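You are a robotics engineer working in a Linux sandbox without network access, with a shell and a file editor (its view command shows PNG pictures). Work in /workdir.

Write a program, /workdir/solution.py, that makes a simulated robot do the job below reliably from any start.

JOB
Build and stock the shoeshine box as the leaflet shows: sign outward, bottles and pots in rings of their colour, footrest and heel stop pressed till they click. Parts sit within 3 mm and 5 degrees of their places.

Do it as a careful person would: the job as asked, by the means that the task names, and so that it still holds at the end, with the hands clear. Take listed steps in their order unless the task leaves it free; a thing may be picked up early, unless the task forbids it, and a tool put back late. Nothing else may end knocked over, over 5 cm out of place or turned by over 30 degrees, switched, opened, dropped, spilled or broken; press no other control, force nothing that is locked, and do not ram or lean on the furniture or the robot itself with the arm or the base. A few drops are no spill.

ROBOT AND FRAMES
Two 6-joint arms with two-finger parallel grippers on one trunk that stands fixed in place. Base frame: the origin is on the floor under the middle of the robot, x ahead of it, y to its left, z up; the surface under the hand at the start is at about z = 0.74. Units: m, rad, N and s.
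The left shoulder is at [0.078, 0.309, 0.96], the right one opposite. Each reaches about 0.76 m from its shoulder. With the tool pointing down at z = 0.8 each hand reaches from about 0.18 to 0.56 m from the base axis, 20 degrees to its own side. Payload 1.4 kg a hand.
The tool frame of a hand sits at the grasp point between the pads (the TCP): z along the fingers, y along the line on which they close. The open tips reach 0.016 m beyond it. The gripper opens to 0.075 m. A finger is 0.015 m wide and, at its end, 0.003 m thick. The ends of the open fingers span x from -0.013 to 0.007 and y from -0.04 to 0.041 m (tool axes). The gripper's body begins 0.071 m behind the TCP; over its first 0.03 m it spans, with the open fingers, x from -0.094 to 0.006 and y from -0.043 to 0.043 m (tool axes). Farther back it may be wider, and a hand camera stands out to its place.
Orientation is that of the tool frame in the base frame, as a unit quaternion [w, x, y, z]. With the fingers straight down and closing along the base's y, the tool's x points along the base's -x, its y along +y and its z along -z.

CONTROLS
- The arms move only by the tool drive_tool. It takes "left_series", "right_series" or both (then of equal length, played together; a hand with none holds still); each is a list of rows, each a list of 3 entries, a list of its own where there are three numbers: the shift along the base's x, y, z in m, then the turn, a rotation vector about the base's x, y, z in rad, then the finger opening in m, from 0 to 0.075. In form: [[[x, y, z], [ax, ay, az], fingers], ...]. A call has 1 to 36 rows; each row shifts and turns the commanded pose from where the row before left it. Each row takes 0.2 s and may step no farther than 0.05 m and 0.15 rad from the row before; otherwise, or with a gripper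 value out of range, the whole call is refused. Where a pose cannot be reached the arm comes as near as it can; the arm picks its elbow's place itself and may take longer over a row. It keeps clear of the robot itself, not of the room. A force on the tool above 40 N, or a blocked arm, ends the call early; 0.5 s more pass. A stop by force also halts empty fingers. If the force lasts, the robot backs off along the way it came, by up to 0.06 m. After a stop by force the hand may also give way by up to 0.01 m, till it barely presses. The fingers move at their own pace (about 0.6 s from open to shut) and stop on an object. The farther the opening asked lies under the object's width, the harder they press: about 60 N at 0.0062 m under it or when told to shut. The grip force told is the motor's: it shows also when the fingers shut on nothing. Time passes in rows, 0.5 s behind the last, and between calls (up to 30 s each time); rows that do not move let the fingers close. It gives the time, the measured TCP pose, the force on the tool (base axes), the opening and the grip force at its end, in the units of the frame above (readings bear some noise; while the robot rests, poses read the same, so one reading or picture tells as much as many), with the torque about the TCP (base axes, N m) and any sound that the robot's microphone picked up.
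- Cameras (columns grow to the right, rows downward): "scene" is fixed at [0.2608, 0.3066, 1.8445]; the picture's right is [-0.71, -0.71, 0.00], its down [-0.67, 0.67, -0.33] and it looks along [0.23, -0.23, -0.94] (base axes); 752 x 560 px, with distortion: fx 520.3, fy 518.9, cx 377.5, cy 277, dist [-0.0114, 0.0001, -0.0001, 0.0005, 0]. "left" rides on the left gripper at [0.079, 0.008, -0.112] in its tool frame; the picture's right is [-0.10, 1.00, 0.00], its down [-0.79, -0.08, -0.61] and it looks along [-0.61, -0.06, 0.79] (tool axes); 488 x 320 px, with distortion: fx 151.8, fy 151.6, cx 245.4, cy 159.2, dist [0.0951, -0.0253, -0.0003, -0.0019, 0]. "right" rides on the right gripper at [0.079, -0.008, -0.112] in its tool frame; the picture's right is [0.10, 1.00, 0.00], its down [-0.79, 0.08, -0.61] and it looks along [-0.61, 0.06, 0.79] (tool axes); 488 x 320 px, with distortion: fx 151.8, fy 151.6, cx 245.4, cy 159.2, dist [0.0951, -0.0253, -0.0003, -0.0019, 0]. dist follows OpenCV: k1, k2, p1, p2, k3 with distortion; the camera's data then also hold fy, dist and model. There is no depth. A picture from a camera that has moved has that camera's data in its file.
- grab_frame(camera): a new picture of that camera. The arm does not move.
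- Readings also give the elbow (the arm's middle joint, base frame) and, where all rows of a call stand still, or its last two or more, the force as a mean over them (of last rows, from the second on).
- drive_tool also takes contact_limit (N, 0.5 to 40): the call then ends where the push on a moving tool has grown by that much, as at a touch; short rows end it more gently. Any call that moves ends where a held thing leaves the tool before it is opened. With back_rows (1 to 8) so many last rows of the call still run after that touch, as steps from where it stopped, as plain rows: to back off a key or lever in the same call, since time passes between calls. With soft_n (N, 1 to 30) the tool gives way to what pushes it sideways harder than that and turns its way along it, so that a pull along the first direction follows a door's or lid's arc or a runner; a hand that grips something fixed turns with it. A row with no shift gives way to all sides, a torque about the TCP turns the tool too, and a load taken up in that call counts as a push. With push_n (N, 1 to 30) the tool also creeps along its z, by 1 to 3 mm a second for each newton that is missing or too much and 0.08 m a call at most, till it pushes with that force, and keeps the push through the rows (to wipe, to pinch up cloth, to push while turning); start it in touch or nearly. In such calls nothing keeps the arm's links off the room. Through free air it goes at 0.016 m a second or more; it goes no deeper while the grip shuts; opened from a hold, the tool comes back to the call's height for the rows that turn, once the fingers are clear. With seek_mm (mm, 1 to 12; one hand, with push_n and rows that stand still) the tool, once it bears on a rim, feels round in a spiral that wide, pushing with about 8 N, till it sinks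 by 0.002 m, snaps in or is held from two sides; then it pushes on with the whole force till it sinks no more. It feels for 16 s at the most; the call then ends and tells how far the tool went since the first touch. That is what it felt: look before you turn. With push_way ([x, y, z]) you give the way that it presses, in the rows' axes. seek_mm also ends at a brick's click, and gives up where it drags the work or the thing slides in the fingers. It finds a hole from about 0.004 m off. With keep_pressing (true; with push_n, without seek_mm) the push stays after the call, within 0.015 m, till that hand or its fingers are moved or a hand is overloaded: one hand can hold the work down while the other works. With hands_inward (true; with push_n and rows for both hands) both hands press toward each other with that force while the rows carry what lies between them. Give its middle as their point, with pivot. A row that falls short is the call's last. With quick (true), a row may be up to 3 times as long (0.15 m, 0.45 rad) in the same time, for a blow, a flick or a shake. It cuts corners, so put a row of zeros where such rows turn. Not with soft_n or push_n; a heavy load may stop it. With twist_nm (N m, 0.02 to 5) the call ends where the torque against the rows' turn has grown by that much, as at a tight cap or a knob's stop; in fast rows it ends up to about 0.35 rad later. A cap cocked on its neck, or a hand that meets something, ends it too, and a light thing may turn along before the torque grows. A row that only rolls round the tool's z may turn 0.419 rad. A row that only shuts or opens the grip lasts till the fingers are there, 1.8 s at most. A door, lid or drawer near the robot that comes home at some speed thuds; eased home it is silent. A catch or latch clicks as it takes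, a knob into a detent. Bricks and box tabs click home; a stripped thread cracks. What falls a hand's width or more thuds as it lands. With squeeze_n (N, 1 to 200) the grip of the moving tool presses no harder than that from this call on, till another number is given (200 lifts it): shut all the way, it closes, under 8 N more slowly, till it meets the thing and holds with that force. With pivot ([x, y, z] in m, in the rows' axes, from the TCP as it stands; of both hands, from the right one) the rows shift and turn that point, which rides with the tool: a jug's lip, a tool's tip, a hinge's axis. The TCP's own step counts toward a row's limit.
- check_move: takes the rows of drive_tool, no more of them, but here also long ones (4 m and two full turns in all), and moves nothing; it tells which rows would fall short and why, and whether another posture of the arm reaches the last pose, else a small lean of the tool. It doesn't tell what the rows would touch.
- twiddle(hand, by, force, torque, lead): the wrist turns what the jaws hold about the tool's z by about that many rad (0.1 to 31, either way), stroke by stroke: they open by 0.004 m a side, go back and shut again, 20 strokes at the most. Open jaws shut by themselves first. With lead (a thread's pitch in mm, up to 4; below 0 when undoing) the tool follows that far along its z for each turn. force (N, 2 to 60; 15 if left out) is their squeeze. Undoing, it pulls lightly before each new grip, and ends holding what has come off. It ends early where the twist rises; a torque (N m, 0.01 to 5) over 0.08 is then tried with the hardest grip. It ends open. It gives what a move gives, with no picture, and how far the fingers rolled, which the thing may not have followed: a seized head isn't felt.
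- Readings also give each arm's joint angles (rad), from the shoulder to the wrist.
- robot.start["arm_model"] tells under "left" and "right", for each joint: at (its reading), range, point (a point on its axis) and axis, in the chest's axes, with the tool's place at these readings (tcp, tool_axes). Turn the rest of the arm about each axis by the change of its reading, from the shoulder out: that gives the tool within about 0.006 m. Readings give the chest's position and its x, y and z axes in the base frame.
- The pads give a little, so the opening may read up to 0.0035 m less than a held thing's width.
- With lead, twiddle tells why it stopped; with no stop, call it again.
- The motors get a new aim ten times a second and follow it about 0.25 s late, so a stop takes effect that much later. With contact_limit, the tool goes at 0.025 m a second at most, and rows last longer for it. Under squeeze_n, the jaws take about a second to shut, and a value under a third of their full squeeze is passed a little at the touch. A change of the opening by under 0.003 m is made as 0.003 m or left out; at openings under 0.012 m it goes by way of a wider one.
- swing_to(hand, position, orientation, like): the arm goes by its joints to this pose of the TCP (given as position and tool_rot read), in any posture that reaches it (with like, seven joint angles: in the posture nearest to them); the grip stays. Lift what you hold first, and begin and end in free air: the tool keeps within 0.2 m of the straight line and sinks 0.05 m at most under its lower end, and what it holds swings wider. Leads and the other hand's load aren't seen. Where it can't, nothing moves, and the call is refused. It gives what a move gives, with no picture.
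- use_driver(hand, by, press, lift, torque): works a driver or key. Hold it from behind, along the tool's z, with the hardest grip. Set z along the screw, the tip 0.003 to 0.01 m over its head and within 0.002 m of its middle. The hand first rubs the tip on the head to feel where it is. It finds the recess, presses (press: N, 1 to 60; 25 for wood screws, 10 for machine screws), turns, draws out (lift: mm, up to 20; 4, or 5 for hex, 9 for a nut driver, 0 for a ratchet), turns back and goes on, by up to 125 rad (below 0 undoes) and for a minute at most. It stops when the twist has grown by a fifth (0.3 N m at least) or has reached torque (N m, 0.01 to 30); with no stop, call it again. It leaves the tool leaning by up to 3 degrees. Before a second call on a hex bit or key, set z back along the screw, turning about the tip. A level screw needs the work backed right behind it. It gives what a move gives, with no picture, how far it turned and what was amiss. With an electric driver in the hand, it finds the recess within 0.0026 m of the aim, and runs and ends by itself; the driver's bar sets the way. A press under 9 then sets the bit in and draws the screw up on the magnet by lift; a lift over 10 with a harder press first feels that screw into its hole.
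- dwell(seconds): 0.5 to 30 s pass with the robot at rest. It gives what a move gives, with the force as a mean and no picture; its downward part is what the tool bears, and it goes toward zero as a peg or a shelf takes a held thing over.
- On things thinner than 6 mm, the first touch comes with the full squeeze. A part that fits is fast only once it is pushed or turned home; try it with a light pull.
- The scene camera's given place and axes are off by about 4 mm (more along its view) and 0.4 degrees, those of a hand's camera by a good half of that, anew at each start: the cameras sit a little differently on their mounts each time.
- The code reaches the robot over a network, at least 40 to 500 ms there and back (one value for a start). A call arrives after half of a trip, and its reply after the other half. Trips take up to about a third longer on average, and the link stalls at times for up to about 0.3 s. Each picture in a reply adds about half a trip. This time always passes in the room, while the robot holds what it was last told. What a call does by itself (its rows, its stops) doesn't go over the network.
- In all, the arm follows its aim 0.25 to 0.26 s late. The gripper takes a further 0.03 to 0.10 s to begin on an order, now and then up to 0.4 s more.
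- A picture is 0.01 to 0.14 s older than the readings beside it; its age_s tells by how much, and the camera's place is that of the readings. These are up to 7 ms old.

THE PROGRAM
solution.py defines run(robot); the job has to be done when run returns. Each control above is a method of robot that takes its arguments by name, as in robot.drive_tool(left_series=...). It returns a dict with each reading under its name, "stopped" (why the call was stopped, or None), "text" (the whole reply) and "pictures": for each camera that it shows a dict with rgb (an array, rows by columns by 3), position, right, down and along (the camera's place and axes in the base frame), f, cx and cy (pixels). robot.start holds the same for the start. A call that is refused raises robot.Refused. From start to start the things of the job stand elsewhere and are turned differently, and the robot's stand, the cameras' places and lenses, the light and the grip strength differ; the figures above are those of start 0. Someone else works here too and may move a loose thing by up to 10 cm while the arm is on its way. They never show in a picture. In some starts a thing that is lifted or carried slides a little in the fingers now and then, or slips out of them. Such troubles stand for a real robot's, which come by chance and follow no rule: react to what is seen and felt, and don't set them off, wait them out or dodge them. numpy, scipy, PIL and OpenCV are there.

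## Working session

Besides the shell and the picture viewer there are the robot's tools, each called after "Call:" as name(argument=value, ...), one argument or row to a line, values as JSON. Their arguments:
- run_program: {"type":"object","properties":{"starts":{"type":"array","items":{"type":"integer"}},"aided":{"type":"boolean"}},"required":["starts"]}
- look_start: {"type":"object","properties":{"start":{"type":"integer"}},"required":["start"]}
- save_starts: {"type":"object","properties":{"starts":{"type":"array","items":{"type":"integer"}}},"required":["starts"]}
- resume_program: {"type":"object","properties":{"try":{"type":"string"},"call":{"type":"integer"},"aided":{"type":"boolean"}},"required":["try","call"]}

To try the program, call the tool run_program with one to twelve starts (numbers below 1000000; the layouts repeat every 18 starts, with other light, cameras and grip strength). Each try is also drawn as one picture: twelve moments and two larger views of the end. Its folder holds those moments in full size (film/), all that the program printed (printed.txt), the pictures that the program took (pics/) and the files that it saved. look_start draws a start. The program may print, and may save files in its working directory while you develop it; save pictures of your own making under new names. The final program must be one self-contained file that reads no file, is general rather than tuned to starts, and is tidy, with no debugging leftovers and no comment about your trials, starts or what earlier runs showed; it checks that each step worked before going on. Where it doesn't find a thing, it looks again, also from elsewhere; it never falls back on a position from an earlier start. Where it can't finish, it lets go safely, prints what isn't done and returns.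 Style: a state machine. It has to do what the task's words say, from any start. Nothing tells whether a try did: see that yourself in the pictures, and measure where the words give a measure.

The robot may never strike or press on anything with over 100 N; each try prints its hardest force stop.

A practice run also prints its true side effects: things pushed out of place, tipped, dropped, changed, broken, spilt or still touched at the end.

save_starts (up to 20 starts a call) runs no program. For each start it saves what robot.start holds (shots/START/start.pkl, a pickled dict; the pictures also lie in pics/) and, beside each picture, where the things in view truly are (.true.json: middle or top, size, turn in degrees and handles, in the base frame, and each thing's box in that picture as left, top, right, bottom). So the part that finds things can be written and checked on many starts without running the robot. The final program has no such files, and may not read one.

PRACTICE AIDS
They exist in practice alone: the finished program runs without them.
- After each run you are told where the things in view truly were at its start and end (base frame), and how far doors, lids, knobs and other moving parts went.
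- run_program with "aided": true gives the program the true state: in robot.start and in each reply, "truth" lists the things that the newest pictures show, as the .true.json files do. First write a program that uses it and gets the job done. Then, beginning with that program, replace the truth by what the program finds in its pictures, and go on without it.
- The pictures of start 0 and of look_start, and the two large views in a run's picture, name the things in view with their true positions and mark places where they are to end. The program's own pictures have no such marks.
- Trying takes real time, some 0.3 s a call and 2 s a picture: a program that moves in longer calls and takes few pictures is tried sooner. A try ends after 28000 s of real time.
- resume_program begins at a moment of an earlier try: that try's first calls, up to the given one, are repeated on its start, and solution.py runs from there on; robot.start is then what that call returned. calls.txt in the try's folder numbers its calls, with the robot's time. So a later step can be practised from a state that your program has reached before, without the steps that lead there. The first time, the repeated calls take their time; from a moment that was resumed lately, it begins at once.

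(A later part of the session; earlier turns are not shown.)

```bash
cd /workdir; sed -n 1000,1480p solution.py
```

```text
            frames[..., joint, :3, :3], frames[..., joint, :3, 3] = turn, place
            place = place + turn @ end
        frames[..., 6, :3, :3], frames[..., 6, :3, 3] = turn @ FINGERS_DOWN[:3, :3], place
        return frames

    def tool(self, angles):
        return self.frames(angles)[..., 6, :, :]

    def rates(self, angles, point):
        """How each joint shifts a point that rides on the tool, and how it turns the tool."""
        frames = self.frames(angles)[..., :6, :, :]
        axes = (frames[..., :3, :3] @ JOINT_AXES[..., None])[..., 0]
        levers = np.asarray(point)[..., None, :] - frames[..., :3, 3]
        return np.swapaxes(np.concatenate([np.cross(axes, levers), axes], -1), -1, -2)

    def solve(self, poses):
        """The postures for tool poses.  Out of reach, the elbow comes out past its limit."""
        poses = inverse(self.stand.local) @ poses
        turn = poses[..., :3, :3] @ FINGERS_DOWN[:3, :3]
        wrist = poses[..., :3, 3] - turn @ LINK_ENDS[5]
        swing = np.arctan2(wrist[..., 1], wrist[..., 0])
        cos, sin = np.cos(swing)[..., None], np.sin(swing)[..., None]
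        ahead = cos * turn[..., 0, :] + sin * turn[..., 1, :]
        aside = cos * turn[..., 1, :] - sin * turn[..., 0, :]
        pitch = np.arctan2(ahead[..., 2], turn[..., 2, 2])
        out = norm(wrist[..., :2]) - LINK_ENDS[0, 0] - LINK_ENDS[3, 2] * np.sin(pitch)
        up = wrist[..., 2] - LINK_ENDS[3, 2] * np.cos(pitch)
        upper, fore = norm(LINK_ENDS[1:3])
        bend = np.arccos(np.clip((out ** 2 + up ** 2 - upper ** 2 - fore ** 2)
                                 / (2 * upper * fore), -1, 1))
        shoulder = np.arctan2(out, up) - np.arctan2(fore * np.sin(bend),
                                                    upper + fore * np.cos(bend))
        elbow = bend - np.arctan2(LINK_ENDS[2, 0], LINK_ENDS[2, 2])
        return np.stack([swing, shoulder, elbow, pitch - shoulder - elbow,
                         -np.arcsin(np.clip(aside[..., 2], -1, 1)),
                         np.arctan2(aside[..., 0], aside[..., 1])], -1)

    def raised(self, angles, heights):
        """The postures with the tool higher up, pitched as little as reach demands."""
        tools = shifted(self.tool(angles), np.outer(heights, EZ))
        sideways = np.c_[-np.sin(angles[:, 0]), np.cos(angles[:, 0]), np.zeros(len(angles))]
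        pitches = np.arange(-40, 71) * DEG
        tools = np.repeat(tools[:, None], len(pitches), axis=1)
        turns = rot((-pitches[:, None] * sideways[:, None]).reshape(-1, 3))
        tools[..., :3, :3] = turns.reshape(len(angles), -1, 3, 3) @ tools[..., :3, :3]
        options = self.solve(tools)
        lacking = np.maximum(0, np.minimum(0.03, self.leeway(angles))[:, None] - 1e-6
                             - self.leeway(options))
        best = np.argmin(30 * lacking + abs(pitches), axis=1)
        return self.limited(options[np.arange(len(angles)), best])

    def leeway(self, angles):
        return np.minimum(angles - self.low, self.high - angles).min(axis=-1)

    def limited(self, angles):
        return np.clip(angles, self.low, self.high)


class Limb(Chain):
    """The bulk of one arm."""

    def __init__(self, stand, sign):
        super().__init__(stand)
        self.sign = sign
        self.link_solids = {
            1: [cuboid((-42, 42), (-50, 50), heights) for heights in ((-45, 150), (150, 305))],
            2: [drum(42, (-30, 0, 20), (275, 0, 65))],
            3: [drum(31, (35, 0, -74), (97, 0, -74)), cuboid((-30, 75), (-32, 32), (-45, 25))]}
        self.camera_mount = [drum(5, (-15, 0, -128), (79, sign * 8, -128)),
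                             drum(18, (83, sign * 8 - 15, -127), (83, sign * 8 + 15, -127))]
        self.fingers = {side: finger_solids(side) for side in (-1, 1)}
        skins = {side: skin(solids, 8 * MM) for side, solids in self.fingers.items()}
        skins[0] = skin(PALM + self.camera_mount, 10 * MM)
        self.hand_skin = np.vstack(list(skins.values()))
        self.hand_sides = np.repeat(list(skins), [len(points) for points in skins.values()])
        self.link_skins = {link: skin(solids[link == 1:], 25 * MM)
                           for link, solids in self.link_solids.items()}

    def points(self, angles, gap):
        """Points that cover the arm from above the elbow to the fingers, for each posture."""
        frames = self.frames(angles).astype(np.float32)
        hand = self.hand_skin + np.outer(self.hand_sides * gap / 2, EY)
        return np.concatenate([apply(frames[..., link, :, :], points.astype(np.float32))
                               for link, points in {6: hand, **self.link_skins}.items()], -2)

    def self_clearance(self, angles):
        """How far the hand's camera stays from the middle lines of its own arm."""
        frames = self.frames(angles)
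        camera = apply(frames[..., 6, :, :], self.camera_mount[1].middle[None])
        starts, links = frames[..., 1:3, :3, 3], np.diff(frames[..., 1:4, :3, 3], axis=-2)
        share = np.clip(dot(camera - starts, links) / dot(links, links), 0, 1)
        return norm(camera - starts - links * share[..., None]).min(axis=-1)


class Arm(Limb):
    """Drives one arm and learns how it differs from its readings and its commands."""

    def __init__(self, robot, side, ground):
        sign = 1 if side == "left" else -1
        foot = pose(np.round(robot.start["chest position"], 3) + (0.06, sign * 0.3, 0))
        super().__init__(Node(ground, foot @ USUAL_LEAN, STAND_DOUBT), sign)
        self.as_read = Chain(Node(ground, foot, spread(0, 0)))
        self.robot, self.side, self.belief = robot, side, ground.belief
        self.errors = USUAL_ERRORS.copy()
        self.slot = self.belief.enrol(self, np.diag(ERROR_SPREADS.ravel() ** 2))
        # For each joint: how the band of commands in which friction holds it is shifted, widened.
        self.band = np.zeros((6, 2))
        self.band_doubt = np.eye(2) * LEAD_DOUBT[:, None, None] ** 2
        self.held = None
        self.clicked = self.adrift = False
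        self.balks = 0
        self.reply = robot.start
        self.opening = self.gap
        self.command = self._read_tool()
        self.angles = self.as_read.solve(self.command)
        self.pose = self.command
        self.camera = Node(self, camera_pose(robot.start["pictures"][side]), spread(2.5, 0.25))

    @property
    def gap(self):
        return float(np.clip(self.reply[self.side + "_finger_gap"], 0, FULL_OPENING))

    @property
    def posture(self):
        return self.angles + self._offsets(self.angles + self.errors[0])

    def _read_tool(self):
        w, x, y, z = self.reply[self.side + "_tool_rot"]
        return pose(self.reply[self.side + "_position"],
                    Rotation.from_quat([x, y, z, w]).as_matrix())

    def _levers(self, angles):
        """The gripper's lever arm about each joint."""
        middle = apply(self.tool(angles), np.array([(-0.04, 0, -0.11)]))[..., 0, :]
        return self.rates(angles, middle)[..., 2, :]

    def _features(self, angles):
        return np.stack(np.broadcast_arrays(1.0, self._levers(angles), angles, 1.0), -2)

    def _offsets(self, angles):
        return (self._features(angles) * self.errors).sum(axis=-2)

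    def correct(self, step):
        self.errors += step.reshape(self.errors.shape)
        self.low, self.high = JOINT_LOW + self.errors[0], JOINT_HIGH + self.errors[0]
        self.pose = self.tool(self.posture)

    def jacobian(self, point):
        rates = self.rates(self.posture, point)
        own = np.hstack([rates * feature for feature in self._features(self.posture)])
        return self.stand.jacobian(point) + self.belief.rows(self, own)

    def _read_angles(self):
        """The posture that agrees best with the readings of tool, elbow and joints."""
        chain = self.as_read
        angles = chain.solve(self._read_tool())
        elbow, tip = chain.frames(angles)[[2, 6], :3, 3]
        motors = np.delete(self.reply[self.side + "_joint angles"], 2)
        motors = (motors - np.pi / 2 * np.array([0, 0, 1, 1, 1, 0])) * (
            -self.sign, 1, 1, 1, self.sign, self.sign)
        slopes = np.r_[chain.rates(angles, tip),
                       chain.rates(angles, elbow)[:3] * (1, 1, 0, 0, 0, 0), np.eye(6)]
        misses = np.r_[np.zeros(6), self.reply[self.side + "_elbow"] - elbow, motors - angles]
        weights = np.repeat([8, 1, 4, 1, 1], 3)
        return angles + np.linalg.lstsq(slopes * weights[:, None], misses * weights)[0]

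    def note(self, reply):
        """Takes in new readings."""
        self.reply = reply
        angles = self._read_angles()
        keep = np.ones_like(self.errors)
        keep[-1] = np.exp(-norm(angles - self.angles) / 0.6 - 0.03)
        self.angles = angles
        self.belief.loosen(self, np.diag(((1 - keep ** 2) * ERROR_SPREADS ** 2).ravel()),
                           keep.ravel())
        self.correct(self.errors * (keep - 1))

    def bodies(self, with_camera=True):
        frames = self.frames(self.posture)
        return ([(solids, frames[link]) for link, solids in self.link_solids.items()]
                + [(PALM + self.camera_mount * with_camera, self.pose)]
                + [(solids, self.pose @ pose(side * self.gap / 2 * EY))
                   for side, solids in self.fingers.items()])

    def _lead(self, angles, force, point=None):
        """How far the command has to lie ahead of the joints to exert this upward force."""
        point = self.tool(angles)[..., :3, 3] if point is None else point
        return self.rates(angles, point)[..., 2, :] * force / STIFFNESS

    def _neutral(self, angles):
        """The command under which the joints rest where they are."""
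        weight = self.held.kind.weight if self.held else 0.0
        return angles + self.band[:, 0] + self._lead(angles, weight + SHOULDER)

    def _send(self, commands, openings=None):
        """Plays postures as rows, at least one row for each."""
        if self.adrift:
            self._reset_command()
        rows = []
        openings = np.broadcast_to(self.opening if openings is None else openings, len(commands))
        for goal, opening in zip(self.as_read.tool(commands), openings):
            twist = twist_between(self.command, goal)
            count = int(max(norm(twist[:3]) / 0.049, norm(twist[3:]) / 0.148)) + 1
            row = np.round(twist / count, ROW_DIGITS)
            rows += [[*row.reshape(2, 3).tolist(), float(opening)]] * count
            self.command, self.opening = nudged(self.command, count * row), opening
        for first in range(0, len(rows), 36):
            series = {self.side + "_series": rows[first:first + 36]}
            self.note(self.robot.drive_tool(**series))
            self.clicked |= any(word in str(self.reply.get("heard")) for word in ("click", "snap"))
            if self.reply["stopped"] or "out of reach" in self.reply["text"]:
                self.command, self.adrift = self._read_tool(), True
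                self.balks += not self.reply["stopped"]
                raise Mishap(self.reply["stopped"] or f"the {self.side} arm fell short")

    def _reset_command(self):
        """Makes the commanded pose known again, by sending the arm to where it is."""
        here = self._read_tool()
        position, orientation, like = (list(self.reply[f"{self.side}_{name}"])
                                       for name in ("position", "tool_rot", "joint angles"))
        with contextlib.suppress(self.robot.Refused):
            self.note(self.robot.swing_to(hand=self.side, position=position,
                                          orientation=orientation, like=like))
            self.command, self.adrift = here, False

    def _jitter(self):
        """The covariance of where the joints stop, around where they were sent."""
        inverse_rates = np.linalg.pinv(self.rates(self.angles, self.pose[:3, 3]), 1e-3)
        return inverse_rates @ spread(0.35, 0.08) @ inverse_rates.T + np.diag(0.8 * LEAD_DOUBT) ** 2

    def _learn_band(self, lag, ways, travel):
        keep = np.exp(-(norm(travel) + 0.1) / np.array([1.0, 12.0]))
        lag = lag + self.band[:, 0] * (1 - keep[0])
        self.band *= keep
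        self.band_doubt *= np.outer(keep, keep)
        self.band_doubt += np.diag(1 - keep ** 2) * LEAD_DOUBT[:, None, None] ** 2
        jitter = np.diag(self._jitter())
        lag = lag + 0.7 * np.sqrt(jitter) * ways * (ways * travel < 0.3 * ways * (travel + lag))
        slopes = np.c_[abs(ways), ways]
        cross = dot(self.band_doubt, slopes[:, None])
        gain = cross / (dot(cross, slopes) + jitter)[:, None]
        self.band_doubt -= gain[:, :, None] * cross[:, None]
        self.band += gain * np.clip(lag, -0.015, 0.015)[:, None]

    def _drive(self, path, free):
        """Goes through these readings, leading each joint by what its friction takes."""
        start = self.angles
        steps = np.diff(path, axis=0, prepend=[start])
        ways = np.sign(steps) * (abs(steps) > 1e-4)
        leads = ways * (FRICTION_LEAD + LOAD_LEAD * abs(self._levers(path)) + self.band[:, 1])
        rest = self._neutral(path[-1])
        self._send(np.vstack([self._neutral(start) + 0.7 * leads[0], self._neutral(path) + leads,
                              *[rest + leads[-1]] * 3, rest]))
        if free:
            self._learn_band(path[-1] - self.angles, ways[-1], self.angles - start)

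    def follow(self, postures, free=True):
        self._drive(postures - self._offsets(postures), free)

    def step(self, goal, point, weights):
        """A small step toward a true pose, with only those joints that are worth it."""
        rates = weights @ self.rates(self.posture, point)
        error, jitter = rates @ (self.solve(goal) - self.posture), self._jitter()
        options = []
        for used in itertools.product((0, 1), repeat=6):
            part = rates * used
            step = np.linalg.lstsq(part, error)[0]
            cost = norm(error - part @ step) ** 2 + 0.5 * np.trace(part @ jitter @ part.T)
            options.append((cost + 0.15 * sum(used), step))
        return min(options, key=lambda option: option[0])[1]

    def adjust(self, goal, point, weights, free=True):
        step = self.step(goal, point, weights)
        path = np.linspace(self.angles, self.angles + step, int(abs(step).max() / 0.012) + 2)
        if step.any():
            self._drive(path[1:], free)
        return step.any()

    def _shoulder_turn(self, angles, rise, point):
        return SHOULDER * rise / self.rates(angles, apply(self.tool(angles), point)[0])[2, 1]

    def lifted(self, tool, rise, point):
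        """The tool pose from which a nod brings the tool down to the given one."""
        angles = self.solve(tool)
        return self.tool(angles + self._shoulder_turn(angles, rise, point))

    def after_nod(self, point):
        """Turns an error of pose into what is left of it after a nod to the right height."""
        nod = self.rates(self.posture, point)[:, 1]
        result = np.eye(6)
        result[:, 2] = -nod / nod[2]
        return result

    def nod(self, rise, point):
        """Raises or lowers a point on the tool by the shoulder alone, which keeps its aim best."""
        goal = self.angles + self._shoulder_turn(self.posture, rise, point)
        self._drive(np.linspace(self.angles, goal, int(abs(rise) / (5 * MM)) + 2)[1:], False)

    def feel_way(self, early, goal, sways):
        """Goes slowly past one pose to another, swaying ever wider so as to find an opening."""
        share = np.linspace(0, 1, 31)[1:, None]
        early, goal = self.solve(np.array([early, goal]))
        waves = (1 + share) * np.sin(np.pi * share * (5, 7)[:len(sways)])
        self._drive(self.angles + np.sqrt(share) * (early - self.posture) + share * (goal - early)
                    + waves @ sways, False)

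    def strength(self, point):
        """The hardest press through a point that does not wind the wrist up too far."""
        return 0.4 / abs(self._lead(self.posture, 1.0, point)).max()

    def press(self, force, point):
        """Presses down through a point for a moment."""
        forces = np.r_[np.arange(4, force, 4), [force] * 3, np.arange(force, 0, -6), 0]
        self._send(self._neutral(self.angles)
                   + np.outer(-forces, self._lead(self.posture, 1.0, point)))

    def line(self, goal, speed):
        """The postures along a straight way to a true tool pose, one for each row."""
        twist = twist_between(self.pose, goal)
        count = int(max(norm(twist[:3]), 0.15 * norm(twist[3:])) / (0.2 * speed)) + 1
        return self.solve(np.array([nudged(self.pose, twist * (i + 1) / count)
                                    for i in range(count)]))

    def set_fingers(self, opening, rows=1):
        openings = np.linspace(self.gap, opening, rows + 1)[1:]
        self._send([self._neutral(self.angles)] * rows, openings)

    def holds(self, width):
        return 0.75 * width - 2.5 * MM < self.gap < width + 5 * MM


# ------------------------------------------------------------------------------- parts

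ROUND = 24
GRASP = np.dtype([("tool", float, (4, 4)), ("width", float), ("cost", float), ("lean", float)])


def pinches(point, width, pitches, yaws=(0,), cost=0.0, pad=3, turn=np.eye(3), most_lean=13):
    """Grasps that put the spot of the pads which lies `pad` mm beyond the TCP on a point."""
    return [(pose(np.array(point) * MM, turn) @ hand_pose((0, 0, 0), yaw * DEG, pitch * DEG)
             @ pose(-pad * MM * EZ), width * MM, cost, most_lean)
            for yaw in yaws for pitch in pitches]


class Kind:
    """What the parts of one sort share.  Turned by 1 / folds of a turn, a part is the same."""

    def __init__(self, shape, folds, weight=0.0, grasps=(), rests=((0, 0, 0),), supports=()):
        self.shape, self.folds, self.weight = shape, folds, weight
        self.slim = np.ptp(shape.corners[:, 2]) > 1.5 * np.ptp(shape.corners[:, 1])
        self.grasps = np.array([grasp for grasp in grasps if not PALM[0].holds_any(
            apply(inverse(grasp[0]), shape.skin), 3 * MM)], GRASP)
        self.symmetries = np.array([turned(EZ, 2 * np.pi * i / folds) for i in range(folds)])
        turns = [turned(np.array(rest), DEG) for rest in rests]
        self.rests = [shifted(turn, -apply(turn, shape.corners)[:, 2].min() * EZ) for turn in turns]
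        self.perches = [shifted(self.rests[0], height * MM * EZ) for height in supports]


def round_kind(shape, weight, *grips):
    """Each grip is given as (height, width, spot of the pads, cost)."""
    grasps = []
    for (height, width, pad, cost), pitch in itertools.product(grips, range(-120, 121, 10)):
        seen_end_on = np.exp(-((pitch + 35) / 20) ** 2)
        grasps += pinches((0, 0, height), width, [pitch], cost=cost + 4 * seen_end_on, pad=pad)
    return Kind(shape, ROUND, weight, grasps, [(0, 0, 0), (0, 90, 0)])


def panel_kind(name):
    """A panel is best held so that one of its ends lies under the hand's camera.  A hand that
    has to lean takes it with the very fingertips, as a full grip would wedge it in the rack."""
    offsets = ({0: 0.0, 20: 0.3, -15: 0.3, -27: 0.6, -37: 1.0} if "end" in name
               else {42: 0.0, 62: 0.6, 10: 2.0})
    grasps = []
    for (offset, cost), (sign, yaw) in itertools.product(offsets.items(), ((-1, 0), (1, 180))):
        grasps += pinches((sign * offset, 0, 32), 6, range(-30, 51, 10), [yaw], cost, most_lean=7)
        grasps += pinches((sign * offset, 0, 37), 6, (25, 40), [yaw], cost + 12, 16, most_lean=15)
    return Kind(panel_shape(name), 1 if "sign" in name else 2, 0.3, grasps)


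def frame_kind():
    """The frame is only ever slid over the table, by one of its posts."""
    return Kind(frame_shape(), 2, 0.0, [grasp for x in (-118, 118) for grasp in
                                        pinches((x, -70, 42), 24, range(-20, 31, 10), (0, 180))])


def heel_stop_kind():
    """Held by its ends it can be stood up; held by its back and its pin it can be shifted."""
    grasps = (pinches((0, 0, PIN_LENGTH + 8), 40, range(-140, 141, 5), pad=13.3)
              + pinches((0, 0, 12), 24, range(40, 141, 10), (0, 180), 1.5, 13.3,
                        rot(90 * DEG * EX)))
    return Kind(heel_stop_shape(), 2, 0.1, grasps, [(0, 90, 0), (0, 180, 0)])


def deck_kind():
    """The fingers reach into two of the wells.  Slanted, they bear on the rims most widely."""
    grasps = []
    for colour, pitch in itertools.product(("white", "black"), range(-20, 46, 5)):
        pot, bottle = np.array(POT_WELLS["red"]), np.array(BOTTLE_WELLS[colour])
        across = unit(pot - bottle)
        rims = np.array([pot - 18.5 * across, bottle + 13 * across])
        yaw = np.arctan2(-across[0], across[1]) / DEG
        cost = 1.5 * (colour == "black") + np.clip((abs(pitch - 25) - 5) / 3, 0, 6)
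        for pad, extra in ((6, 0), (15.5, 9)):
            grasps += pinches((*rims.mean(axis=0), 4), norm(rims[0] - rims[1]), [pitch],
                              [yaw, yaw + 180], cost + extra, pad)
    return Kind(deck_shape(), 1, 1.6, grasps, supports=[BATTEN_HEIGHT])


def bar_kind(shape, folds, weight, height, *grips, **options):
    """Each grip is given as (place along the part, width, cost)."""
    grasps = [grasp for x, width, cost in grips for grasp in
              pinches((x, 0, height), width, range(-30, 51, 10), (0, 180), cost, pad=8)]
    return Kind(shape, folds, weight, grasps, **options)


def catalogue():
    """All things, in the order in which they are looked for."""
    end_panel = panel_kind("end panel")
    pillar = round_kind(pillar_shape(), 0.2, (56, 24, 3, 0), (60, 24, 10, 0.7))
    dauber = round_kind(dauber_shape(), 0.2, (84, 16, 3, 0), (48, 25, 10, 0.7))
    return {
        "frame": frame_kind(),
        "deck": deck_kind(),
        "battens": Kind(battens_shape(), 2),
        "full rack": Kind(rack_shape(RACK_SLOTS), 1),
        "rack": Kind(rack_shape(), 2),
        **{name: end_panel if "end" in name else panel_kind(name) for name in RACK_SLOTS},
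        "leaflet": Kind(leaflet_shape(), 1, rests=[(60, 0, 0)]),
        "footrest": bar_kind(footrest_shape(), 1, 1.2, 12, (0, 52, 0), (-25, 50, 1), (25, 54, 1),
                             (-60, 47, 6), (-88, 45, 12), (86, 47, 12)),
        **{colour + " pot": round_kind(pot_shape(colour), 0.6, (67, 40, 3, 0), (66, 40, 10, 1),
                                       (50, 40, 3, 1)) for colour in POT_WELLS},
        "brush": bar_kind(brush_shape(), 2, 0.4, 23, (0, 31, 0), (-15, 31, 0.2), (15, 31, 0.2),
                          (-28, 31, 0.6), (28, 31, 0.6)),
        **{colour + " bottle": round_kind(bottle_shape(colour), 0.5, (90, 22, 3, 0),
                                          (62, 30, 9, 0.3)) for colour in BOTTLE_WELLS},
        "pillar 1": pillar, "pillar 2": pillar, "dauber 1": dauber, "dauber 2": dauber,
        "block": Kind(block_shape(), 2),
        "heel stop": heel_stop_kind()}


@dataclasses.dataclass(frozen=True)
class Step:
    """A part's picture in the leaflet, its seat, and how far it slides down to it, in mm."""

    number: int
    name: str
    place: tuple
    depth: float
    guide: str = "frame"
    yaw: float = 0.0
    clicks: bool = False
    leans: bool = False

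    @property
    def seat(self):
        return pose(np.array(self.place) * MM) @ turned(EZ, self.yaw * DEG)


WELL_DEPTH = DECK_TOP - BASE_TOP
STEPS = [
    Step(2, "sign panel", (0, -70, BASE_TOP), 42),
    Step(2, "long panel", (0, 70, BASE_TOP), 42),
    Step(3, "end panel 1", (-118, 0, BASE_TOP), 42, yaw=90),
    Step(3, "end panel 2", (118, 0, BASE_TOP), 42, yaw=90),
    Step(4, "deck", (0, 0, POST_TOP), ROD_TOP - POST_TOP),
    *[Step(5, colour + " pot", (*well, BASE_TOP), WELL_DEPTH, "deck")
      for colour, well in POT_WELLS.items()],
    *[Step(6, colour + " bottle", (*well, BASE_TOP), WELL_DEPTH, "deck")
      for colour, well in BOTTLE_WELLS.items()],
    Step(7, "dauber 1", (*DAUBER_WELLS[0], BASE_TOP), WELL_DEPTH, "deck", leans=True),
    Step(7, "dauber 2", (*DAUBER_WELLS[1], BASE_TOP), WELL_DEPTH, "deck", leans=True),
    Step(8, "brush", (0, 0, DECK_TOP - RECESS_DEPTH), RECESS_DEPTH, "deck"),
    Step(9, "pillar 1", (-ROD_X, 0, DECK_TOP), ROD_TOP - DECK_TOP),
    Step(9, "pillar 2", (ROD_X, 0, DECK_TOP), ROD_TOP - DECK_TOP),
    Step(10, "footrest", (0, 0, DECK_TOP + 70), ROD_TOP - DECK_TOP - 70, clicks=True),
    Step(11, "heel stop", (HEEL_HOLE_X, 0, DECK_TOP + 88 - PIN_LENGTH), PIN_LENGTH, "footrest",
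         clicks=True),
]
```

```bash
cd /workdir; sed -n 1480,1900p solution.py
```

```text
# ------------------------------------------------------------------------------- world

TABLE_AXES = (np.arange(0.15, 1.0, 0.005), np.arange(-0.75, 0.85, 0.005))
TABLE_POINTS = grid(*TABLE_AXES, [TABLE_Z])
ON_TABLE = spread((4, 4, 0.05), (0.02, 0.02, 3))
IN_HAND = spread((3, 0.2, 3), (0.3, 5, 0.7))
IN_SEAT, ANY_WAY = spread(0.3, 0.3), spread(3, 3)
KEPT_VIEWS = 13
MOVED = 20
SURE_FIND, LIKELY_FIND = 0.78, 0.6


class Thing(Node):
    """A part or a fixture.  It hangs on the ground, on an arm or on the box."""

    def __init__(self, name, kind, ground):
        super().__init__(ground, np.eye(4), np.zeros((6, 6)))
        self.name, self.kind, self.shape = name, kind, kind.shape
        self.known = self.seated = False
        self.misses = 0
        self.last_seen = 0
        self.home = self.pose
        self.hints = []

    @property
    def lost(self):
        return self.misses >= 2

    @property
    def middle(self):
        return apply(self.pose, self.shape.middle)[0]

    @property
    def top(self):
        return apply(self.pose, self.shape.corners)[:, 2].max()

    def tipped(self, degrees):
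        """The pose after a tilt about the thing's x axis, over the edge on which it then rests."""
        poses = np.array([self.pose, self.pose @ turned(EX, degrees * DEG)])
        before, after = apply(poses, self.shape.corners)[..., 2].min(axis=1)
        return shifted(poses[1], (before - after) * EZ)

    def nearest(self, place):
        """Of the poses that look the same as this one, the nearest to the thing's own."""
        turn, fold = inverse(place) @ self.pose, 2 * np.pi / self.kind.folds
        yaw = np.arctan2(turn[1, 0] - turn[0, 1], turn[0, 0] + turn[1, 1])
        return place @ turned(EZ, yaw if self.kind.folds == ROUND else round(yaw / fold) * fold)

    @property
    def slack(self):
        """How the thing may move on its parent if something pushes it."""
        if isinstance(self.parent, Arm):
            return self.about(self.parent.pose[:3, 3], IN_HAND)
        return ON_TABLE if isinstance(self.parent, Ground) else IN_SEAT if self.seated else ANY_WAY


class World:
    """All that is known of the places of the arms and the things."""

    def __init__(self, robot):
        self.robot, self.belief = robot, Belief()
        self.ground = Ground(self.belief)
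        self.arms = [Arm(robot, side, self.ground) for side in ("left", "right")]
        self.scene_camera = Node(self.ground, camera_pose(robot.start["pictures"]["scene"]),
                                 spread(6, 0.4))
        mounts = [self.scene_camera] + [node for arm in self.arms
                                        for node in (arm.stand, arm.camera)]
        self.mounts = {node: (node.local, self.belief.covariance[node.slot, node.slot].copy())
                       for node in mounts}
        self.viewpoints = itertools.cycle([Node(self.ground, np.eye(4), ANY_WAY)
                                           for _ in range(KEPT_VIEWS)])
        self.views = collections.deque(maxlen=KEPT_VIEWS)
        self.greys = {}
        self.view_count = 0
        self.table = np.array([(axis[0], axis[-1]) for axis in TABLE_AXES]).T
        self.things = {name: Thing(name, kind, self.ground) for name, kind in catalogue().items()}

    def known(self, *but):
        return [thing for thing in self.things.values() if thing.known and thing not in but]

    def family(self, thing):
        """A thing and all that has been put on it."""
        return [thing] + [other for other in self.known() if other.parent is thing]

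    def bodies(self, *but):
        return [(thing.shape.solids, thing.pose) for thing in self.known(*but)]

    def look(self, arm=None):
        """Takes a picture with an arm's camera or the scene camera and learns from it."""
        name = arm.side if arm else "scene"
        newest = max((each.reply for each in self.arms), key=lambda reply: reply["time_s"])
        for each in self.arms:
            if each.reply is not newest:
                each.note(newest)
        view = self._add_view(self.robot.grab_frame(camera=name)["pictures"][name], arm)
        for each in self.arms:
            if each.held:
                self.belief.loosen(each.held, each.held.slack / 30 ** 2)
        for thing in self.known(self.things["leaflet"], self.things["battens"]):
            self.track(view, thing)
        for thing in view.fits:
            self._count_miss(view, thing)
        return view

    def _count_miss(self, view, thing):
        """Notes whether a view bears out the place of a thing, with all that has been put on it."""
        fits = [fit for each in self.family(thing) if (fit := view.fits[each])]
        shown = sum(fit.shown for fit in fits if (fit.sure if thing.name == "frame" else fit.good))
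        amiss = sum(fit.shown for fit in fits if fit.amiss)
        if shown > amiss:
            thing.misses, thing.last_seen = 0, view.number
        elif amiss > 0.5 and thing.parent is self.ground:
            thing.misses += thing.name not in ("rack", "block")

    def wait(self, seconds):
        reply = self.robot.dwell(seconds=seconds)
        for arm in self.arms:
            arm.note(reply)

    def confirm(self, arm, thing):
        """Takes a look, and tells whether the thing is still where it is thought to be."""
        fit = self.look(arm).fits[thing]
        if fit and fit.amiss:
            thing.misses += 2
        return not thing.lost

    def find_again(self, thing, least=SURE_FIND):
        """Searches the views that were taken since a thing was last seen."""
        views = [view for view in self.views if view.number > thing.last_seen]
        return thing.known and not thing.lost or bool(views) and self.search(thing, views, least)

    def forget(self):
        """Starts afresh, with nothing known of the things or of the arms' errors."""
        self.views.clear()
        for thing in self.things.values():
            thing.known = False
        for node, (local, doubt) in self.mounts.items():
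            node.reset(node.parent, node.parent.pose @ local, doubt)
        for arm in self.arms:
            self.belief.loosen(arm, np.diag(ERROR_SPREADS.ravel() ** 2), keep=0.0)
            arm.correct(USUAL_ERRORS - arm.errors)

    def agreement(self):
        """The share of the sightings in the kept views that bear the belief out."""
        return np.mean([True] + [fit.good and not fit.moved for view in self.views
                                 for fit in view.fits.values() if fit])

    def turn_round(self, thing):
        thing.local = thing.local @ turned(EZ, np.pi)

    def pin(self, thing, place, weights):
        """Takes in that a thing has to lie at this place on its parent."""
        information = weights.T @ weights
        self.belief.update(thing.against(thing.parent), information,
                           information @ twist_between(thing.pose, place))

    def take(self, arm, thing, tool, lean):
        """Hangs a thing on the arm whose fingers have just shut on it and squared it up."""
        resting, thing.local = thing.pose, inverse(thing.parent.pose) @ thing.tipped(lean)
        self.belief.loosen(thing, spread((1.5, 1.5, 0.3), 1.5 + 0.3 * abs(lean)))
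        off = twist_between(thing.pose @ tool, arm.pose)
        axes = both(arm.pose[:3, :3].T)[[1, 3, 5]]
        information = np.diag([0.4 * MM, 0.25 * DEG, 0.6 * DEG] ** np.array(-2.0))
        pads = arm.pose[:3, 3]
        self.belief.update(axes @ (thing.jacobian(pads) - arm.jacobian(pads)), information,
                           information @ axes @ off)
        thing.attach(arm)
        arm.held, thing.hints = thing, [resting]
        if not lean:
            self.look(arm)
        self.belief.loosen(thing, spread(0.3, (0.2, 0.7, 0.5)))

    def jolt(self, arm, degrees=2.5):
        """Takes in that a touch may have swung what the arm holds about the pads."""
        arm.held.shake(arm.pose[:3, 3], spread(0, degrees * EY))

    def slide(self, arm, box, mouth):
        """Takes in that a held part has slid through a mouth of the box, pushing it a little."""
        thing = arm.held
        self.belief.loosen(box, spread((1, 1, 0), (0, 0, 0.4)))
        if thing.kind.folds == ROUND:
            self.jolt(arm, 1.5)
            point = apply(thing.pose, apply(inverse(thing.pose), mouth) * EZ)[0]
            information = np.eye(2) / (0.8 * MM) ** 2
            self.belief.update((thing.jacobian(point) - box.jacobian(mouth))[:2], information,
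                               information @ (mouth - point)[:2])

    def leave(self, arm, parent):
        thing, arm.held = arm.held, None
        thing.attach(parent)
        thing.shake(thing.middle, spread((0.7, 0.7, 1.5), 1.5))

    def write_off(self, thing):
        thing.known, thing.seated, thing.misses = False, False, 0

    def lose(self, arm):
        thing = arm.held
        self.leave(arm, self.ground)
        self.write_off(thing)
        thing.last_seen = self.view_count

    def _add_view(self, picture, arm):
        camera, viewpoint = arm.camera if arm else self.scene_camera, next(self.viewpoints)
        second_order = np.trace(self.belief.doubt(camera.against(self.ground))[3:, 3:])
        viewpoint.reset(camera, camera.pose, spread(300 * second_order, second_order / 2 / DEG))
        viewpoint.attach(self.ground)
        self.view_count += 1
        view = View(picture, viewpoint, self.view_count, arm)
        view.riders = [(solids, inverse(camera.pose) @ place) for each in self.arms
                       for solids, place in each.bodies(with_camera=each is not arm)]
        view.riders.append((TRUNK, inverse(camera.pose)))
        pixels = grid(*[np.arange(4, size, 6) for size in view.size])
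        spots = view.on_level(pixels, TABLE_Z)[:, :2]
        bare = ((spots > (0.24, -0.46)) & (spots < (0.68, 0.6))).all(axis=1)
        bare &= ~view.at(view.cover(view.robot_bodies + self.bodies(), 3), pixels)
        self.greys[arm] = view.balance(pixels[bare], self.greys.get(arm))
        self.views.append(view)
        return view

    def track(self, view, thing):
        """Improves a thing's pose from a view, if it shows there."""
        shape, pixel = thing.shape, view.pixel_size(thing.middle)
        jacobian = thing.against(view.viewpoint)
        doubt = self.belief.doubt(jacobian) + spread(0.05, 0.02)
        mover = thing.parent if thing.seated and thing.name == "deck" else thing
        slack = jacobian[:, mover.slot] @ mover.slack @ jacobian[:, mover.slot].T
        if thing.kind.slim and thing.parent is view.arm:
            # The hand sees such a part edge on or end on, which hardly shows how it has swung.
            slack /= 25
        fit = view.fits[thing] = view.examine(shape, thing.pose, self.bodies(thing), doubt, slack)
        if fit:
            # Over the box, glossy parts take on the colour of its wood.
            fit.tinted = thing.parent is not self.ground
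        if not (fit and fit.good):
            return
        ray = unit(thing.middle - view.pose[:3, 3])
        floor = spread(0.1 + 0.15 * pixel / MM, 0.15 * pixel / shape.radius / DEG)
        floor[:3, :3] += np.outer(ray, ray) * (0.3 * pixel ** 2 * view.focal[0] / shape.radius) ** 2
        damping = np.linalg.inv(np.eye(6) + fit.information @ (floor + 0.005 * doubt))
        information, pull = damping @ fit.information, damping @ fit.pull
        gains = [pull @ np.linalg.solve(information + np.linalg.inv(prior), pull)
                 for prior in (doubt, doubt + slack)]
        fit.moved = gains[1] - gains[0] > MOVED
        if not fit.sure and (gains[0] > 16 or np.trace(doubt[:3, :3]) > (2 * pixel) ** 2):
            return
        if fit.moved:
            self.belief.loosen(mover, mover.slack)
        self.belief.update(jacobian, information, pull)

    @staticmethod
    def _votes(sights, colour, height):
        """For each spot over the table, how many views show the colour and how many see it."""
        total, count = 0.0, 0
        for view, taken in sights:
            pixels = view.project(TABLE_POINTS + height * EZ)
            open_to_see = view.contains(pixels) & ~view.at(taken, pixels)
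            total = total + open_to_see * view.at(view.like(colour), pixels)
            count = count + open_to_see
        return np.reshape([total, count], [2, *map(len, TABLE_AXES)])

    def over_table(self, points, border=0.0):
        flat = points[..., :2]
        return ((flat > self.table[0] + border) & (flat < self.table[1] - border)).all(axis=-1)

    def find_table(self):
        """The table top reaches as far as the views show it grey."""
        total, count = self._votes(self._sights(None, self.views), TABLE, 0)
        votes = np.clip(total - 0.4 * count, -1, 1)
        for _, axis in itertools.product(range(2), (1, 0)):
            across = TABLE_AXES[1 - axis]
            inside = (across > self.table[0, 1 - axis]) & (across < self.table[1, 1 - axis])
            running = np.cumsum(votes.compress(inside, 1 - axis).sum(axis=1 - axis))
            gains = np.triu(running - running[:, None])
            ends = np.unravel_index(np.argmax(gains), gains.shape)
            self.table[:, axis] = TABLE_AXES[axis][list(ends)]

    def _likely_spots(self, sights, shape, rest, count):
        """The spots over the table that show most of the shape's main colour."""
        colour = np.argmax(np.bincount(shape.patches["colour"], shape.patches["area"]))
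        own = apply(rest, shape.patches["point"][shape.patches["colour"] == colour])
        total, seen = self._votes(sights, colour, np.quantile(own[:, 2], 0.6))
        heat = total / (seen + 0.4) * self.over_table(TABLE_POINTS).reshape(total.shape)
        width = 0.3 * np.ptp(own[:, :2], axis=0).min() / 0.005
        heat = (cv2.GaussianBlur(heat, (0, 0), width)
                - 0.6 * cv2.GaussianBlur(heat, (0, 0), 3 * width)).ravel()
        for _ in range(count):
            spot = TABLE_POINTS[np.argmax(heat)]
            heat[norm(TABLE_POINTS - spot) < 0.8 * shape.radius] = -1
            yield spot

    def _candidates(self, kind, rest, sights):
        """Scored poses in which a thing of this kind may rest on the table."""
        shape = kind.shape
        middle = apply(rest, shape.middle)[0]
        narrow, wide = np.sort(np.ptp(apply(rest, shape.corners)[:, :2], axis=0))
        folds = kind.folds if rest[2, 2] > 0.99 else 1
        angle = np.clip(0.7 * narrow / wide, 0.17, 0.3) * (folds < ROUND)
        starts = [turned(EZ, yaw) @ shifted(rest, -middle * (1, 1, 0))
                  for yaw in np.arange(0, 2 * np.pi / folds, angle or 1)]
        step = 0.004 + 0.04 * wide
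        for spot in self._likely_spots(sights, shape, rest, 4):
            centre = spot + middle[2] * EZ
            clear = [(view, taken) for view, taken in sights
                     if view.contains(view.project(centre), 8)
                     and not view.at(taken, view.project(centre))]
            clear = sorted(clear, key=lambda sight: sight[0].pixel_size(centre))[:4]
            if not clear:
                continue
            place = best_place(clear, shape, shifted(starts, spot),
                               grid(*[np.arange(-4, 5) * step] * 2, [0]))[1]
            score, place = climb(clear, shape, place, step / 2, angle / 2)
            yield score, place
            if folds == 1:
                centre = apply(place, shape.middle)[0]
                yield score, pose(centre) @ turned(EZ, np.pi) @ pose(-centre) @ place

    def _sights(self, thing, views):
        return [(view, view.cover(view.robot_bodies + self.bodies(*self.family(thing)), 1))
                for view in views]

    def _merit(self, thing, place, views):
        """How well a pose is borne out by the nearest views, each taken by itself."""
        merits, family = [], self.family(thing)
        bodies = self.bodies(*family) + [(each.shape.solids, thing.nearest(place) @ each.local)
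                                         for each in family[1:]]
        for view in sorted(views, key=lambda view: view.pixel_size(place[:3, 3])):
            doubt = self.belief.doubt(view.viewpoint.jacobian(place[:3, 3])) + spread(0.2, 0.1)
            fit = view.examine(thing.shape, place, bodies, doubt, ON_TABLE)
            merits += [(fit.merit * fit.shown, fit.shown)] if fit else []
            if len(merits) == 5:
                break
        total, weight = np.sum([(0, 0.1), *merits], axis=0)
        return total / weight

    def search(self, thing, views, least=LIKELY_FIND):
        """Looks for a thing where it was headed and all over the table; tells if it was found."""
        sights, found = self._sights(thing, views), [(0.0, None)]
        found += [(self._merit(thing, place, views) + 0.1, place) for place in thing.hints]
        for rank, rest in enumerate(thing.kind.perches + thing.kind.rests):
            found += [(self._merit(thing, place, views) + 0.3 * score - 0.15 * bool(rank), place)
                      for score, place in self._candidates(thing.kind, rest, sights)
                      if score > 0.25]
            merit, place = max(found, key=lambda each: each[0])
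            if merit > 0.85:
                break
        if merit < least:
            return False
        unsure = max(np.trace(self.belief.doubt(view.viewpoint.jacobian(place[:3, 3])[:3]))
                     for view in views) ** 0.5 / MM + 4
        if thing.name == "frame" and thing.last_seen:
            place = thing.nearest(place)
        thing.reset(self.ground, place, spread((unsure, unsure, 0.2), (0.1, 0.1, 6)))
        thing.known, thing.misses, thing.last_seen = True, 0, self.view_count
        for view in sorted(views, key=lambda view: view.pixel_size(thing.middle)):
            self.track(view, thing)
        thing.home = thing.pose
        return True

    def find_leaflet(self):
        """The leaflet leans somewhere at the back and faces the robot."""
        leaflet = self.things["leaflet"]
        sights = self._sights(leaflet, self.views)
        starts = [pose((0.7, 0.1, TABLE_Z)) @ turned(EZ, yaw * DEG) @ leaflet.kind.rests[0]
                  for yaw in range(-110, -69, 10)]
        shifts = grid(np.arange(-0.14, 0.15, 0.02), np.arange(-0.4, 0.41, 0.04), [0])
        place = best_place(sights, leaflet.shape, starts, shifts)[1]
        for _ in range(3):
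            place = climb(sights, leaflet.shape, place, 0.01, 5 * DEG)[1]
        leaflet.reset(self.ground, place, ANY_WAY)
        leaflet.known = True

    def evidence(self, thing, points, normal, colour):
        """How much these points on a face of a thing show a colour, and in how many pixels."""
        total, pixels = 0.0, 1e-6
        area = np.prod(np.sort(np.ptp(points, axis=0))[1:])
        world_points = apply(thing.pose, points)
        for view in self.views:
            facing = max(0, unit(view.eye(thing.pose) - points.mean(axis=0)) @ normal - 0.15)
            seen = view.shows(points, thing.shape, thing.pose,
                              view.robot_bodies + self.bodies(thing))
            weight = seen * facing * area / len(points) / view.pixel_size(world_points) ** 2
            total += weight @ view.at(view.like(COLOUR_NAMES.index(colour)),
                                      view.project(world_points))
            pixels += weight.sum()
        return total / pixels, pixels

    def _put_beside(self, name, other, offset):
        thing = self.things[name]
        thing.reset(other, other.pose @ pose(np.array(offset) * MM), spread((1, 1, 0.3), 0.4))
        thing.attach(self.ground)
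        thing.known = True

    def _unpack_rack(self):
        """Tells the sign panel by its lettering, and takes the panels one by one from here on."""
        rack = self.things["full rack"]
        lettering = grid(np.linspace(-60, 60, 25), [-43], np.linspace(20, 38, 4)) * MM
        this_side, other_side = (self.evidence(rack, lettering * (1, sign, 1), -sign * EY, "sign")
                                 for sign in (1, -1))
        if (other_side[0] - 0.2) * other_side[1] > (this_side[0] - 0.2) * this_side[1]:
            self.turn_round(rack)
        for name, offset in {"rack": (0, 0, 0), **RACK_SLOTS}.items():
            self._put_beside(name, rack, offset)
        rack.known = False

    def find_all(self):
        """Looks in the kept views for all that is not known, and tells what is still missing."""
        things, views = self.things, list(self.views)
        for name, thing in things.items():
            if thing.known or name in ("battens", "rack", *RACK_SLOTS):
                continue
            if name == "leaflet":
                self.find_leaflet()
                self.find_table()
            elif name == "full rack":
                if not things["rack"].known and self.search(thing, views):
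                    self._unpack_rack()
            elif self.search(thing, views) and name == "deck":
                self._put_beside("battens", thing, (0, 0, -BATTEN_HEIGHT))
        return [name for name in ("frame", *(step.name for step in STEPS))
                if not things[name].known]
```

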